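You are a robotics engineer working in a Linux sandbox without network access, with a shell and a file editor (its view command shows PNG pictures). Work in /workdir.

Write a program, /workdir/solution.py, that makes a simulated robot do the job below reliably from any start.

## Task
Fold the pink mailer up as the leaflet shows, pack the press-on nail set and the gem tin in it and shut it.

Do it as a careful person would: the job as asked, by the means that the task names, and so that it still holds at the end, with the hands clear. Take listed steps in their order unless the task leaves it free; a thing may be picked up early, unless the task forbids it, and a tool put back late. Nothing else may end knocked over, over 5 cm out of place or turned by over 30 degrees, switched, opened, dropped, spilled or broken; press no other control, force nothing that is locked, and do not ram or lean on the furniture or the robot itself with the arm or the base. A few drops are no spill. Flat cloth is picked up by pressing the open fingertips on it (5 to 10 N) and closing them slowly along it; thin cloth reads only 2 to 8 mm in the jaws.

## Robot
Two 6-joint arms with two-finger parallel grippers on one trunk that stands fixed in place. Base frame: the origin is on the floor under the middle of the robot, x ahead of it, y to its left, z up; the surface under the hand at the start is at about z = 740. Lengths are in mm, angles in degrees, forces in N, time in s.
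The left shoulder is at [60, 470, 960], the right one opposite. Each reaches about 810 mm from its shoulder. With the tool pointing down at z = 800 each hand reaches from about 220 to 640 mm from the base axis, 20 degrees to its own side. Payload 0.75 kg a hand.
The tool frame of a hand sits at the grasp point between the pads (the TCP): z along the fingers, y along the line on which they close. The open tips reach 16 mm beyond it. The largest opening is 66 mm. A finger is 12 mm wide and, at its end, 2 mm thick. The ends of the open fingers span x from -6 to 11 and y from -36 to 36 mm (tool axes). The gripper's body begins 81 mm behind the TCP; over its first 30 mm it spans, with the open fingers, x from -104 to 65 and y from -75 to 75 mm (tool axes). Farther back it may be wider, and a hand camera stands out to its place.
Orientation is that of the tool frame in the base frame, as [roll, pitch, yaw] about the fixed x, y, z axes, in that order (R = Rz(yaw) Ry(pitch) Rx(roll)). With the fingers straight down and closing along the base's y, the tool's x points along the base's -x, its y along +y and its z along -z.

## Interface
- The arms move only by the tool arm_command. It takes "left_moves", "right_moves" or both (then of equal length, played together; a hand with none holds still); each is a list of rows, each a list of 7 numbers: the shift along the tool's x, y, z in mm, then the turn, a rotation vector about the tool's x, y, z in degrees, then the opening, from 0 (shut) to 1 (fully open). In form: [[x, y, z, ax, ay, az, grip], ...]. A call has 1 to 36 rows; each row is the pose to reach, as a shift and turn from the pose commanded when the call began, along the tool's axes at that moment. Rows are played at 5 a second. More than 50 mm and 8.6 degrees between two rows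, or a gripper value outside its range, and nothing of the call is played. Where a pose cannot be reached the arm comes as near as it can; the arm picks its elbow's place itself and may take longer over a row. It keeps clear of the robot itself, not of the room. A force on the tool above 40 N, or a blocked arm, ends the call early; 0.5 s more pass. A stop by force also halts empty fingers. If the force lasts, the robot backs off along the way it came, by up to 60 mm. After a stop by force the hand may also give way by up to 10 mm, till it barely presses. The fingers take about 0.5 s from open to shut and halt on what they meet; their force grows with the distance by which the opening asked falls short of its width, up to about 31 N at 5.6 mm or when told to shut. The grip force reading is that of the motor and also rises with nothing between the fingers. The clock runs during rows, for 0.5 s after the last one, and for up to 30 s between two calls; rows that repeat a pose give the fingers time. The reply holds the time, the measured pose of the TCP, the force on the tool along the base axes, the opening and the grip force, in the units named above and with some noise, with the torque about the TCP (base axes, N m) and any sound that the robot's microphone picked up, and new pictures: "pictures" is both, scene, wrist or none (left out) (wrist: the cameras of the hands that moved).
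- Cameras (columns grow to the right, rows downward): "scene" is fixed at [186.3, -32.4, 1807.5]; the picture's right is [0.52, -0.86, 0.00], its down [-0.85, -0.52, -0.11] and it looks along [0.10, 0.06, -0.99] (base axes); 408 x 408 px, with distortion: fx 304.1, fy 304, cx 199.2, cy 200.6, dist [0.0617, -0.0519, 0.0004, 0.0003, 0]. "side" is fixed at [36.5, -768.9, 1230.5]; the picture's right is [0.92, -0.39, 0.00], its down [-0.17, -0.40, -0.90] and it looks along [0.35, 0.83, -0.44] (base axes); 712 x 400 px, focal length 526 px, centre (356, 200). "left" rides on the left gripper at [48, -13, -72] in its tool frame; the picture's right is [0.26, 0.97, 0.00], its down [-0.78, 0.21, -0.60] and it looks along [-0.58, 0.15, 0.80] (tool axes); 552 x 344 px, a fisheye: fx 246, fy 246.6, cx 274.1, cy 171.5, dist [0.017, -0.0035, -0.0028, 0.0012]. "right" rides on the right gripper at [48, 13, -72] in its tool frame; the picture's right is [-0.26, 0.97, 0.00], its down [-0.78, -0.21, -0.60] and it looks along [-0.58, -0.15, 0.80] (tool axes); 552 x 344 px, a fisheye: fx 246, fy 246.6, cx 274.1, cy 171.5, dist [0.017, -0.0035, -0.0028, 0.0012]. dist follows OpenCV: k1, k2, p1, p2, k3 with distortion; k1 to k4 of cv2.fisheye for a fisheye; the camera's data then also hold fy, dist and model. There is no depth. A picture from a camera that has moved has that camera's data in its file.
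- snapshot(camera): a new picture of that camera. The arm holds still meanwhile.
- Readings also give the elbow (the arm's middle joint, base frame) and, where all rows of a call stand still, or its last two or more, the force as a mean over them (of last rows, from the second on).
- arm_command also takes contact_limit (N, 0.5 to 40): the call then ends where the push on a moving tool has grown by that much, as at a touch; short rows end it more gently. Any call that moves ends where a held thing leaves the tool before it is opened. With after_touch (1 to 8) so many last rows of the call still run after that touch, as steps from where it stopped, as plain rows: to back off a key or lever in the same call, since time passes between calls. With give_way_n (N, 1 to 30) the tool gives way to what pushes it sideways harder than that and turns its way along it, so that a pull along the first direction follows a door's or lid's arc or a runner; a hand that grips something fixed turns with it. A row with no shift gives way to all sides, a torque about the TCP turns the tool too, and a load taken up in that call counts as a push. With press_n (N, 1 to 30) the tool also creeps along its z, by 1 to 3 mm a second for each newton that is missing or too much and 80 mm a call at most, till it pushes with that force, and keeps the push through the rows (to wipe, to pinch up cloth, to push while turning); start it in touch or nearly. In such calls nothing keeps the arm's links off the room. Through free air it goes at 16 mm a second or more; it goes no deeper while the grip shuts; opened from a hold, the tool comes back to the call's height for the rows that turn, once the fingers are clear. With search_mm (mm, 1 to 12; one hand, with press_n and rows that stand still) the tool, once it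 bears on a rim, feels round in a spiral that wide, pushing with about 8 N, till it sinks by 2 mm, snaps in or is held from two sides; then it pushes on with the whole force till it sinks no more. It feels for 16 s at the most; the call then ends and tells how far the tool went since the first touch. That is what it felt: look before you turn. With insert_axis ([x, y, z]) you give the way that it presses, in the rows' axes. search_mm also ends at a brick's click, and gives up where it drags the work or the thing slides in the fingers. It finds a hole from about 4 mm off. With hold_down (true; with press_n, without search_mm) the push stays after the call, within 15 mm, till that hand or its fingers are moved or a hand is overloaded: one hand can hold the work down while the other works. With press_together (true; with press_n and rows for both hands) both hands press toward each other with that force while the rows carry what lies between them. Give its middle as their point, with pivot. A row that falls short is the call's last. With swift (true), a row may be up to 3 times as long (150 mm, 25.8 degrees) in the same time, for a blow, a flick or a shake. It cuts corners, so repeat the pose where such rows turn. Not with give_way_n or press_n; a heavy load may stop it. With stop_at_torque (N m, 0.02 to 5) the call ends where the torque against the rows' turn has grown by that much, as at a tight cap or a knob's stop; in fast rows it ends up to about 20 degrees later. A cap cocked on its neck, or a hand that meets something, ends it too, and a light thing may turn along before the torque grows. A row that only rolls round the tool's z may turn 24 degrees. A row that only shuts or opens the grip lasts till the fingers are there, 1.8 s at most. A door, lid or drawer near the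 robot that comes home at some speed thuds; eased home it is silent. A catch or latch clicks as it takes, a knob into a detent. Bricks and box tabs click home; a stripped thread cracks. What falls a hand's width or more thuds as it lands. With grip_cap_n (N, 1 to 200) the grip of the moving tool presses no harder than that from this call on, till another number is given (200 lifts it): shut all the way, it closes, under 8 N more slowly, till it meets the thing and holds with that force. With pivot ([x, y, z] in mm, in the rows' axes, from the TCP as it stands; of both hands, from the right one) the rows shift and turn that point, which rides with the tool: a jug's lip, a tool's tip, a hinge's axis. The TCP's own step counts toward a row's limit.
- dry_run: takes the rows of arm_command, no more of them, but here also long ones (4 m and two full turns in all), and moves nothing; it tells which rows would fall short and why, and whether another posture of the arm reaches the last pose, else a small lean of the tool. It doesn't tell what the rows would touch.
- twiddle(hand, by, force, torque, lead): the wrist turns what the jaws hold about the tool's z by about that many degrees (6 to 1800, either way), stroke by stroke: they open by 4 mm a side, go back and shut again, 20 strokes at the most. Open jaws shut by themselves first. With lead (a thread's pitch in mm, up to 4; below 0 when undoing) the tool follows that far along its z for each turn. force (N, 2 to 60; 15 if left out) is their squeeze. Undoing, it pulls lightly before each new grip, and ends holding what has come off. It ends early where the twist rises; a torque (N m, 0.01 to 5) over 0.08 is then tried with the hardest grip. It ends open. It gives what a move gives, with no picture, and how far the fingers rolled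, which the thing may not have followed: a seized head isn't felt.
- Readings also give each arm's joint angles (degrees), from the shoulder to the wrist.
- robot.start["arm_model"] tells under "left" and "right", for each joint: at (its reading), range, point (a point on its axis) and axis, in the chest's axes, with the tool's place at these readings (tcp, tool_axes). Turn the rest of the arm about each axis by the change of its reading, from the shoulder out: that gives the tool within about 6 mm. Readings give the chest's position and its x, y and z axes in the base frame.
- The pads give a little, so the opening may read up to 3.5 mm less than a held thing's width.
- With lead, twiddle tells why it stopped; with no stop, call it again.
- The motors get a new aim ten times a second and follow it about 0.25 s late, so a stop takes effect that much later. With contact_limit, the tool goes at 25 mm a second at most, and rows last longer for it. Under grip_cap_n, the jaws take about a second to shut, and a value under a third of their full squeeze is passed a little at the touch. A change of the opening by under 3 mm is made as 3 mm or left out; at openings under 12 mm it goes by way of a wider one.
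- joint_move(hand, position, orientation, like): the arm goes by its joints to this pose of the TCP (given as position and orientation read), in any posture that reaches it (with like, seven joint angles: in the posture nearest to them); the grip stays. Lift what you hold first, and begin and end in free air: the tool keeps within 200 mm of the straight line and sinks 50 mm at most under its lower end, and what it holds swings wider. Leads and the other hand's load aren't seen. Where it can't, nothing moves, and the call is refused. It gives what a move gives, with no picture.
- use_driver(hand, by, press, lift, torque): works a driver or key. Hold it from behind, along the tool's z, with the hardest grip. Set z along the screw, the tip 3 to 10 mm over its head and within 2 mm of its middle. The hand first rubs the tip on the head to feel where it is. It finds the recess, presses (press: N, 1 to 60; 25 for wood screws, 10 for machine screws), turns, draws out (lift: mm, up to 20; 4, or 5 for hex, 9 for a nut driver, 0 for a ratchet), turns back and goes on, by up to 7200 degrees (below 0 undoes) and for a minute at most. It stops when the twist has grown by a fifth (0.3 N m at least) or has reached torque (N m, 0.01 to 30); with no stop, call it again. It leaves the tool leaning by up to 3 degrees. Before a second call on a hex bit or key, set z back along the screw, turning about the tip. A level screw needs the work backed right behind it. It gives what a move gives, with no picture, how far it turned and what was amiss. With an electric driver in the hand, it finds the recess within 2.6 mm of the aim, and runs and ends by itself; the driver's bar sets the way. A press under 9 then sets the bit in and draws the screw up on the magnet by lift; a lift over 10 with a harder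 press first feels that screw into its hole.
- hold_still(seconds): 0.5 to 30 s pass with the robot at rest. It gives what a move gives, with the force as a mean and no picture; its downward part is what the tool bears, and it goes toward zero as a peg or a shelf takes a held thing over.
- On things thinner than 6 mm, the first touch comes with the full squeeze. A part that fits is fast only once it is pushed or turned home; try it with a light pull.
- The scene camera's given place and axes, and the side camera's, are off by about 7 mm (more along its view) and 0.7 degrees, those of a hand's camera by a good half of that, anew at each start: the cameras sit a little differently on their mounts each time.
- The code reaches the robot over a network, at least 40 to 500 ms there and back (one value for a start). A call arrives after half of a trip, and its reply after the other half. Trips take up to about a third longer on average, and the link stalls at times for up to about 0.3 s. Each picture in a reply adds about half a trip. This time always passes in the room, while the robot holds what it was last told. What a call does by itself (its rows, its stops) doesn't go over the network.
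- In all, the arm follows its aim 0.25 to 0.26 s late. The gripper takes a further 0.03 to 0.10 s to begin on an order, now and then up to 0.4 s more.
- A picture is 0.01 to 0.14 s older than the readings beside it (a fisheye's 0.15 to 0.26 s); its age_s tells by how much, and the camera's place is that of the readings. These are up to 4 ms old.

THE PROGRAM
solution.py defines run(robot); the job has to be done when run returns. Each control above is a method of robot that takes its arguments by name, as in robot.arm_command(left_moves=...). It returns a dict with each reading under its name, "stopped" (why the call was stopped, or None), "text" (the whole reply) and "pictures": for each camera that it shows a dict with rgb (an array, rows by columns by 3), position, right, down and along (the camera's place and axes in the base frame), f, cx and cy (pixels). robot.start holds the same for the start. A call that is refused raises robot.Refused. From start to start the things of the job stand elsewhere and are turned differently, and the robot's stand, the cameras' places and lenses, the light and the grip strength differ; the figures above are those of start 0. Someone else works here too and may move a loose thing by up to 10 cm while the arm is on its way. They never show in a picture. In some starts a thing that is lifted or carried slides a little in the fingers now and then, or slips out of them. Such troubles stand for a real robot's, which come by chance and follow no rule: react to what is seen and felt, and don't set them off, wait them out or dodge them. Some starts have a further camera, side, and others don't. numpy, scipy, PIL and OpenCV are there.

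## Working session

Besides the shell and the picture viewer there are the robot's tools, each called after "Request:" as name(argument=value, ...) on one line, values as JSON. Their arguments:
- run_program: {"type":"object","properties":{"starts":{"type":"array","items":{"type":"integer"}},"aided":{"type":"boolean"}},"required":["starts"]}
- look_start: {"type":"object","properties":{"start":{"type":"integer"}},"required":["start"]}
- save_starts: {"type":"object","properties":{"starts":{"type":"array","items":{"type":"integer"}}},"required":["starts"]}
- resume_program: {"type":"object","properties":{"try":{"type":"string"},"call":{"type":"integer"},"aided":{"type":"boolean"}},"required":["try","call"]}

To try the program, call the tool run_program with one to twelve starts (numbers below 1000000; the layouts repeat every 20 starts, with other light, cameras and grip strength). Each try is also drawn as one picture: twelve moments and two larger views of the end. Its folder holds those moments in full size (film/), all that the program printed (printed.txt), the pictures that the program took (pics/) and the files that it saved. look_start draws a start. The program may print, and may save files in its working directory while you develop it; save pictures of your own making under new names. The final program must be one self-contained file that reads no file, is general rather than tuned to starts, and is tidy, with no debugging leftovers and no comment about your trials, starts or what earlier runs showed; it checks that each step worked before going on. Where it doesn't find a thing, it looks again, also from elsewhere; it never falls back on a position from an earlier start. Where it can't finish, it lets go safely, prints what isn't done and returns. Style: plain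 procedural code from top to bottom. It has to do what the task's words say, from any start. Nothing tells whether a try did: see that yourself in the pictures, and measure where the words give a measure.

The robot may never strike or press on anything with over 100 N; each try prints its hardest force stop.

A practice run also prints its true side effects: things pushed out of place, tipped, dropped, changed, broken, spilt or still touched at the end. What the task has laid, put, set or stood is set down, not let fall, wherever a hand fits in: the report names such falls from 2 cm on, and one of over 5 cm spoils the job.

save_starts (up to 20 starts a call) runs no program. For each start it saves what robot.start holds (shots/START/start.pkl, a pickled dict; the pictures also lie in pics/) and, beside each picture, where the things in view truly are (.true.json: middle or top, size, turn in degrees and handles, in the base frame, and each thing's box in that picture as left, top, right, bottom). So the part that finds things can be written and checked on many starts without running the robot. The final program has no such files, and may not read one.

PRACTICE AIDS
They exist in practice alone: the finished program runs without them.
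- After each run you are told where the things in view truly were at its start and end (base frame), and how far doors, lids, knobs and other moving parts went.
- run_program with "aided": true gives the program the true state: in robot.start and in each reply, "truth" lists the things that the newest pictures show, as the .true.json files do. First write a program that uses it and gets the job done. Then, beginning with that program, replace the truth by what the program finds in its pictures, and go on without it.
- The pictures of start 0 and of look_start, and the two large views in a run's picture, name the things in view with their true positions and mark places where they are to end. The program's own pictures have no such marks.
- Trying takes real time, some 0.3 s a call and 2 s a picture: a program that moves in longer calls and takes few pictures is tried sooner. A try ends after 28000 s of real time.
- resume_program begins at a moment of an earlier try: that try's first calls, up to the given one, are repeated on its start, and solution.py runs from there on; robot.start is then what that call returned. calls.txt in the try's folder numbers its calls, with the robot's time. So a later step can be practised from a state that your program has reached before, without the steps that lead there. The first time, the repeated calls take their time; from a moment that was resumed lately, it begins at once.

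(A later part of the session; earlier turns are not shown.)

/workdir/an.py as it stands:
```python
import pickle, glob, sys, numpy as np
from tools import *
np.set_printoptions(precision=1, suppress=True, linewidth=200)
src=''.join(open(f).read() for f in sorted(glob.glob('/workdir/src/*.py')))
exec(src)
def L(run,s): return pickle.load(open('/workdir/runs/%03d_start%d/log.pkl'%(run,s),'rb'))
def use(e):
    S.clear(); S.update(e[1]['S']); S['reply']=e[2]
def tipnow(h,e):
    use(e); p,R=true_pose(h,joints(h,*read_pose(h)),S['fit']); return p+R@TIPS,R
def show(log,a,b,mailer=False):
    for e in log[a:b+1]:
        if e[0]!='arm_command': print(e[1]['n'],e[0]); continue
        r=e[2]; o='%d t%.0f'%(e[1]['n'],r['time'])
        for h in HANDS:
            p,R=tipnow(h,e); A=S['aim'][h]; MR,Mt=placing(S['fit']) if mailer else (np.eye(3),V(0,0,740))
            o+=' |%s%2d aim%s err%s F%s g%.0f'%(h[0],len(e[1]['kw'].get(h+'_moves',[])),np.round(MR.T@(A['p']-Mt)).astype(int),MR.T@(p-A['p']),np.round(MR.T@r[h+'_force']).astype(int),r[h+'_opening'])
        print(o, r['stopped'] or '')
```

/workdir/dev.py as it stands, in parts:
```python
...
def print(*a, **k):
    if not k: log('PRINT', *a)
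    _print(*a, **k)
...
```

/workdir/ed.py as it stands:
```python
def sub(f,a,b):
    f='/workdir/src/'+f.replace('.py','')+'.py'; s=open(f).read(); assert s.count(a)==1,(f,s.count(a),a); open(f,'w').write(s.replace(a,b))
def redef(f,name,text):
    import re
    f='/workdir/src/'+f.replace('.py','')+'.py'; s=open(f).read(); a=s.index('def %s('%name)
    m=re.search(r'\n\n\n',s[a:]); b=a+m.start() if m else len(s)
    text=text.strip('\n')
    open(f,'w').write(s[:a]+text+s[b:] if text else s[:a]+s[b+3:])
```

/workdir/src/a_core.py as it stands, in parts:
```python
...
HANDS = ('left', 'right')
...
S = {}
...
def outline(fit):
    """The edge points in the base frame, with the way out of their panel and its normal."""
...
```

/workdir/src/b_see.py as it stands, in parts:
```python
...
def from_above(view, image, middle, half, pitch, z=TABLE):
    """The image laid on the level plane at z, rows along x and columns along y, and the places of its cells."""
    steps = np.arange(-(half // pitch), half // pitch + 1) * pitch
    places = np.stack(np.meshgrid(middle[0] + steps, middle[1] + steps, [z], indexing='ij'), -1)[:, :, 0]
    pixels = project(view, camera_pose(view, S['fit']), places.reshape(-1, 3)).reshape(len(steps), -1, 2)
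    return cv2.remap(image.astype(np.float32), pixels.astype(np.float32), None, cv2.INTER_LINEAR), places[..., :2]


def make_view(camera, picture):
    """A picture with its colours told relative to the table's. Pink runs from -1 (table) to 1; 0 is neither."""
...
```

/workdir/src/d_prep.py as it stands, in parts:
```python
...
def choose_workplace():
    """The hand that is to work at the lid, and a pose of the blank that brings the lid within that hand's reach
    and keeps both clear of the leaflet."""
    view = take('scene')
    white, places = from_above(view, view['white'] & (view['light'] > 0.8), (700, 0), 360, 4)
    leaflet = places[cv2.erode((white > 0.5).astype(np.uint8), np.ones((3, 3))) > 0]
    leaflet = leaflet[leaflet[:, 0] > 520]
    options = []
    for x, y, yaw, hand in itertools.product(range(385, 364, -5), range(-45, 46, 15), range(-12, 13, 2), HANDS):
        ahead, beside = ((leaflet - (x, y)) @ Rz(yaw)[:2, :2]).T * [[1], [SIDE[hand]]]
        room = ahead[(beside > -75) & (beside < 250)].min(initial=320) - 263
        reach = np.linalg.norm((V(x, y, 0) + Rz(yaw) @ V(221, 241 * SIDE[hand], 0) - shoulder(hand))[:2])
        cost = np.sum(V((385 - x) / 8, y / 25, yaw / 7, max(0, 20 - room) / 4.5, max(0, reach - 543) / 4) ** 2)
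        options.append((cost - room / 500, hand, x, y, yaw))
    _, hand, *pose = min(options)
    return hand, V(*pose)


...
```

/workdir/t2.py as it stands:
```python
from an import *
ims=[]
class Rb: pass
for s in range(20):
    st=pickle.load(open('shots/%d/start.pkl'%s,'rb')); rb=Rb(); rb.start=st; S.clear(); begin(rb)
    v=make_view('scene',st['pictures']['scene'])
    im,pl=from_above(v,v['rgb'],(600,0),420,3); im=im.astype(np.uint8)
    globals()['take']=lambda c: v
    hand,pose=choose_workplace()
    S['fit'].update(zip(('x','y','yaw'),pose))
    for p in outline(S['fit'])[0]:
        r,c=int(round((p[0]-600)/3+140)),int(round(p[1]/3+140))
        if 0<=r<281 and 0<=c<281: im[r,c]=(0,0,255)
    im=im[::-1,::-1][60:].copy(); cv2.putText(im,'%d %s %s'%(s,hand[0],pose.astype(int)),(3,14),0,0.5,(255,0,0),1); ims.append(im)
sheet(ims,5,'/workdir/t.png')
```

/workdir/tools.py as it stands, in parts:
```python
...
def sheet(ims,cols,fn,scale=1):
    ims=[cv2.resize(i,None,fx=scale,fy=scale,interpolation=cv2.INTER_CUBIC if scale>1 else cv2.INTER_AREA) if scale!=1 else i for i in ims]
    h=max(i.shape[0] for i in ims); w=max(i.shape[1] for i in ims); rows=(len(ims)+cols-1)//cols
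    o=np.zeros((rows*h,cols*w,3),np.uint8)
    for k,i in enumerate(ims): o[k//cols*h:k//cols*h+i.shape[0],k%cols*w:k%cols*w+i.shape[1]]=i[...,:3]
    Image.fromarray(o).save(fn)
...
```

View /workdir/t.png

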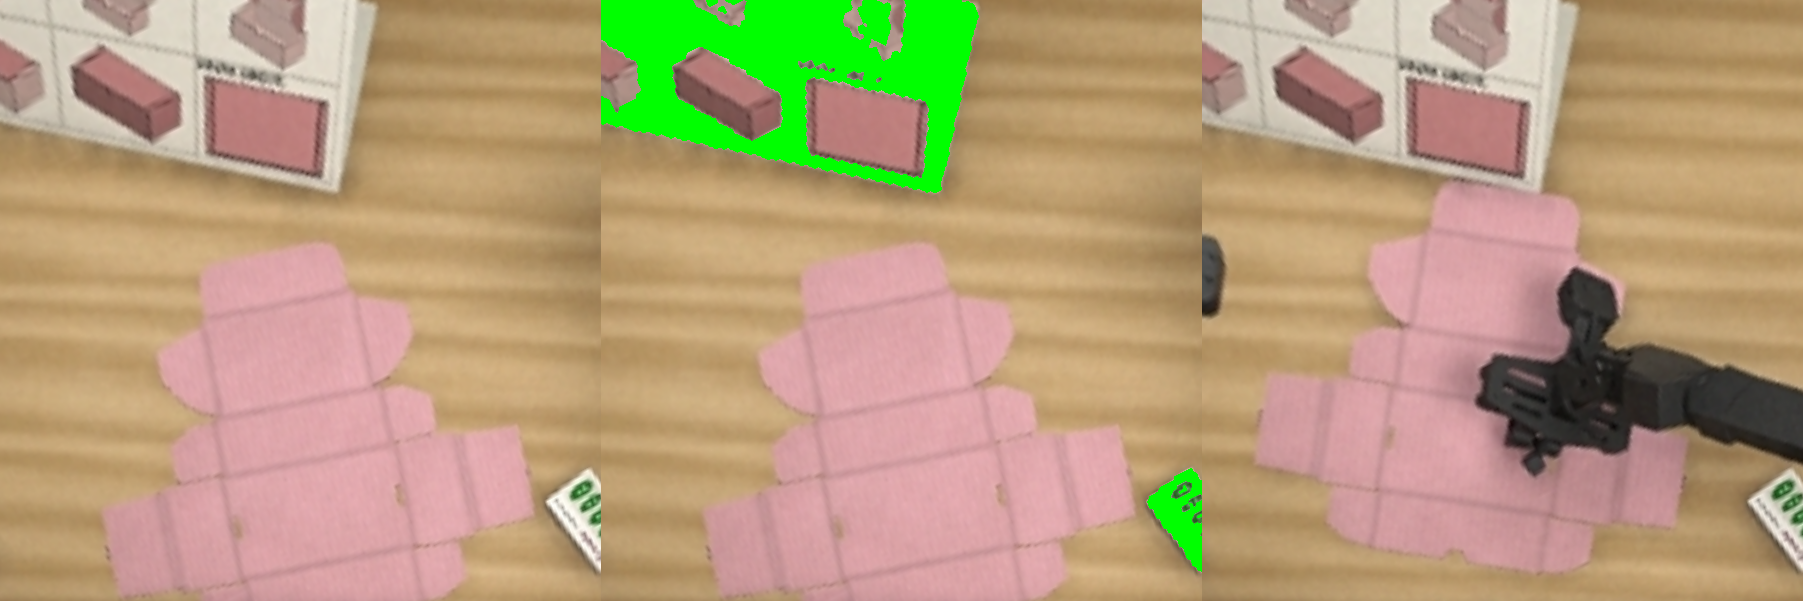

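```bash
cd /workdir && sed -i "s/globals()\['take'\]=lambda c: v/import an; an.take=lambda c: v/" t2.py && python3 t2.py
```

```text
(no output)
```

View /workdir/t.png

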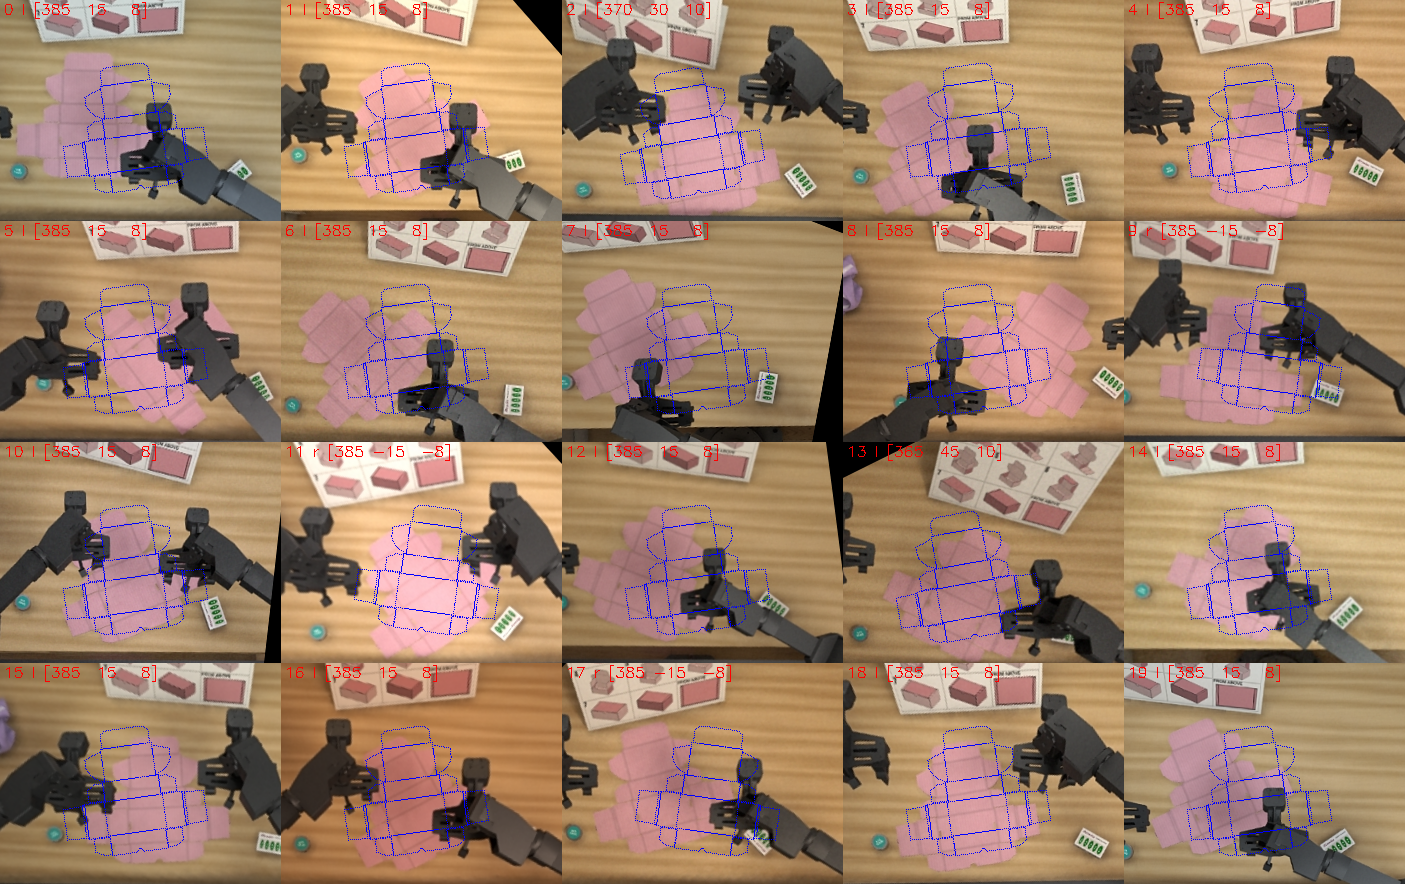

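```bash
cd /workdir && cat > t3.py <<'E'
from ed import *
sub('d_prep','''    leaflet = places[cv2.erode((white > 0.5).astype(np.uint8), np.ones((3, 3))) > 0]
    leaflet = leaflet[leaflet[:, 0] > 520]
''','''    leaflet = places[cv2.morphologyEx((white > 0.5).astype(np.uint8), cv2.MORPH_OPEN, np.ones((3, 3))) > 0]
    leaflet = leaflet[(leaflet[:, 0] > 520) & (leaflet[:, 0] < 780)]
''')
sub('d_prep','range(385, 364, -5), range(-45, 46, 15), range(-12, 13, 2), HANDS','range(385, 364, -5), range(-75, 76, 15), range(-18, 19, 2), HANDS')
sub('d_prep','max(0, 20 - room) / 4.5','max(0, 22 - room) / 3')
E
python3 t3.py; cat > t4.py <<'E'
from an import *
import an,time
ims=[]
for s in (2,13,0,7,9,18):
    l=L(79,s)
    k=[i for i,e in enumerate(l) if e[0]=='snapshot' and e[1]['kw']['camera']=='scene'][1]; e=l[k]; use(e)
    v=make_view('scene',e[2]['pictures']['scene']); an.take=lambda c: v
    t=time.time(); hand,pose=choose_workplace(); print(s,hand,pose,time.time()-t)
    im,pl=from_above(v,v['rgb'],(600,0),420,2); im=im.astype(np.uint8)
    S['fit'].update(zip(('x','y','yaw'),pose))
    for p in outline(S['fit'])[0]:
        r,c=int(round((p[0]-600)/2+210)),int(round(p[1]/2+210))
        if 0<=r<421 and 0<=c<421: im[r,c]=(0,0,255)
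    ims.append(im[::-1,::-1][90:].copy())
sheet(ims,3,'/workdir/t.png')
E
python3 t4.py
```

```text
2 right [385. -45. -16.] 0.11145353317260742
13 left [365.  30.  14.] 0.12596964836120605
0 left [385.  15.   8.] 0.08167600631713867
7 left [385.  15.   8.] 0.07709765434265137
9 right [385. -15.  -8.] 0.09520125389099121
18 left [385.  15.   8.] 0.09912228584289551
```

View /workdir/t.png

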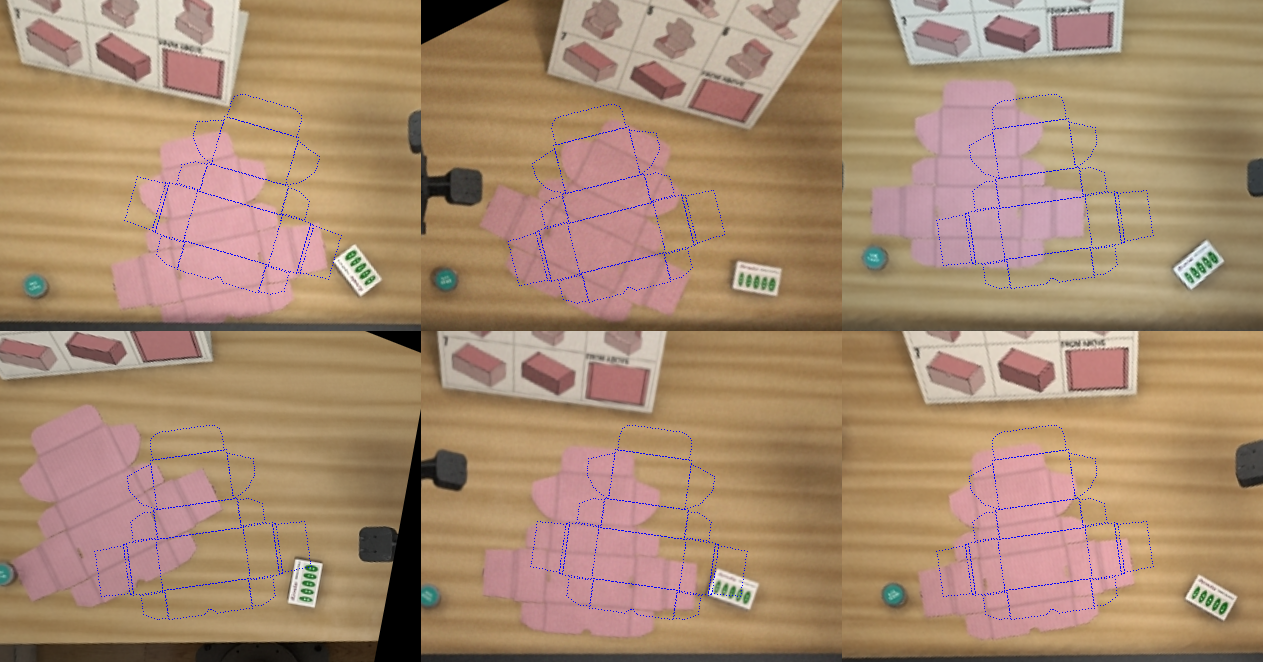

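```bash
cd /workdir && sed -i 's/(beside > -75) & (beside < 250)/(beside > -98) \& (beside < 250)/' src/d_prep.py && python3 t4.py && grep -n "beside >" src/d_prep.py
```

```text
2 right [380. -60. -18.] 0.09587478637695312
13 right [365.  45. -16.] 0.12571334838867188
0 left [385.  15.   8.] 0.08161687850952148
7 left [385.  15.   8.] 0.06483244895935059
9 right [385. -15.  -8.] 0.07909345626831055
18 left [385.  15.   8.] 0.08580899238586426
74:        room = ahead[(beside > -98) & (beside < 250)].min(initial=320) - 263
```

```bash
cd /workdir && cat > t3.py <<'E'
from ed import *
sub('d_prep','room = ahead[(beside > -98) & (beside < 250)].min(initial=320) - 263','room = np.hypot(np.maximum(ahead - 243, 0), np.maximum(-52 - beside, 0))[beside < 250].min(initial=80) - 20')
E
python3 t3.py; python3 t4.py; ./mk
```

```text
2 right [385. -60. -18.] 0.10321927070617676
13 left [370.  30.  14.] 0.1443614959716797
0 left [385.  15.   8.] 0.08380508422851562
7 left [385.  15.   8.] 0.06284856796264648
9 right [385. -15.  -8.] 0.08626270294189453
18 left [385.  15.   8.] 0.08762907981872559
```

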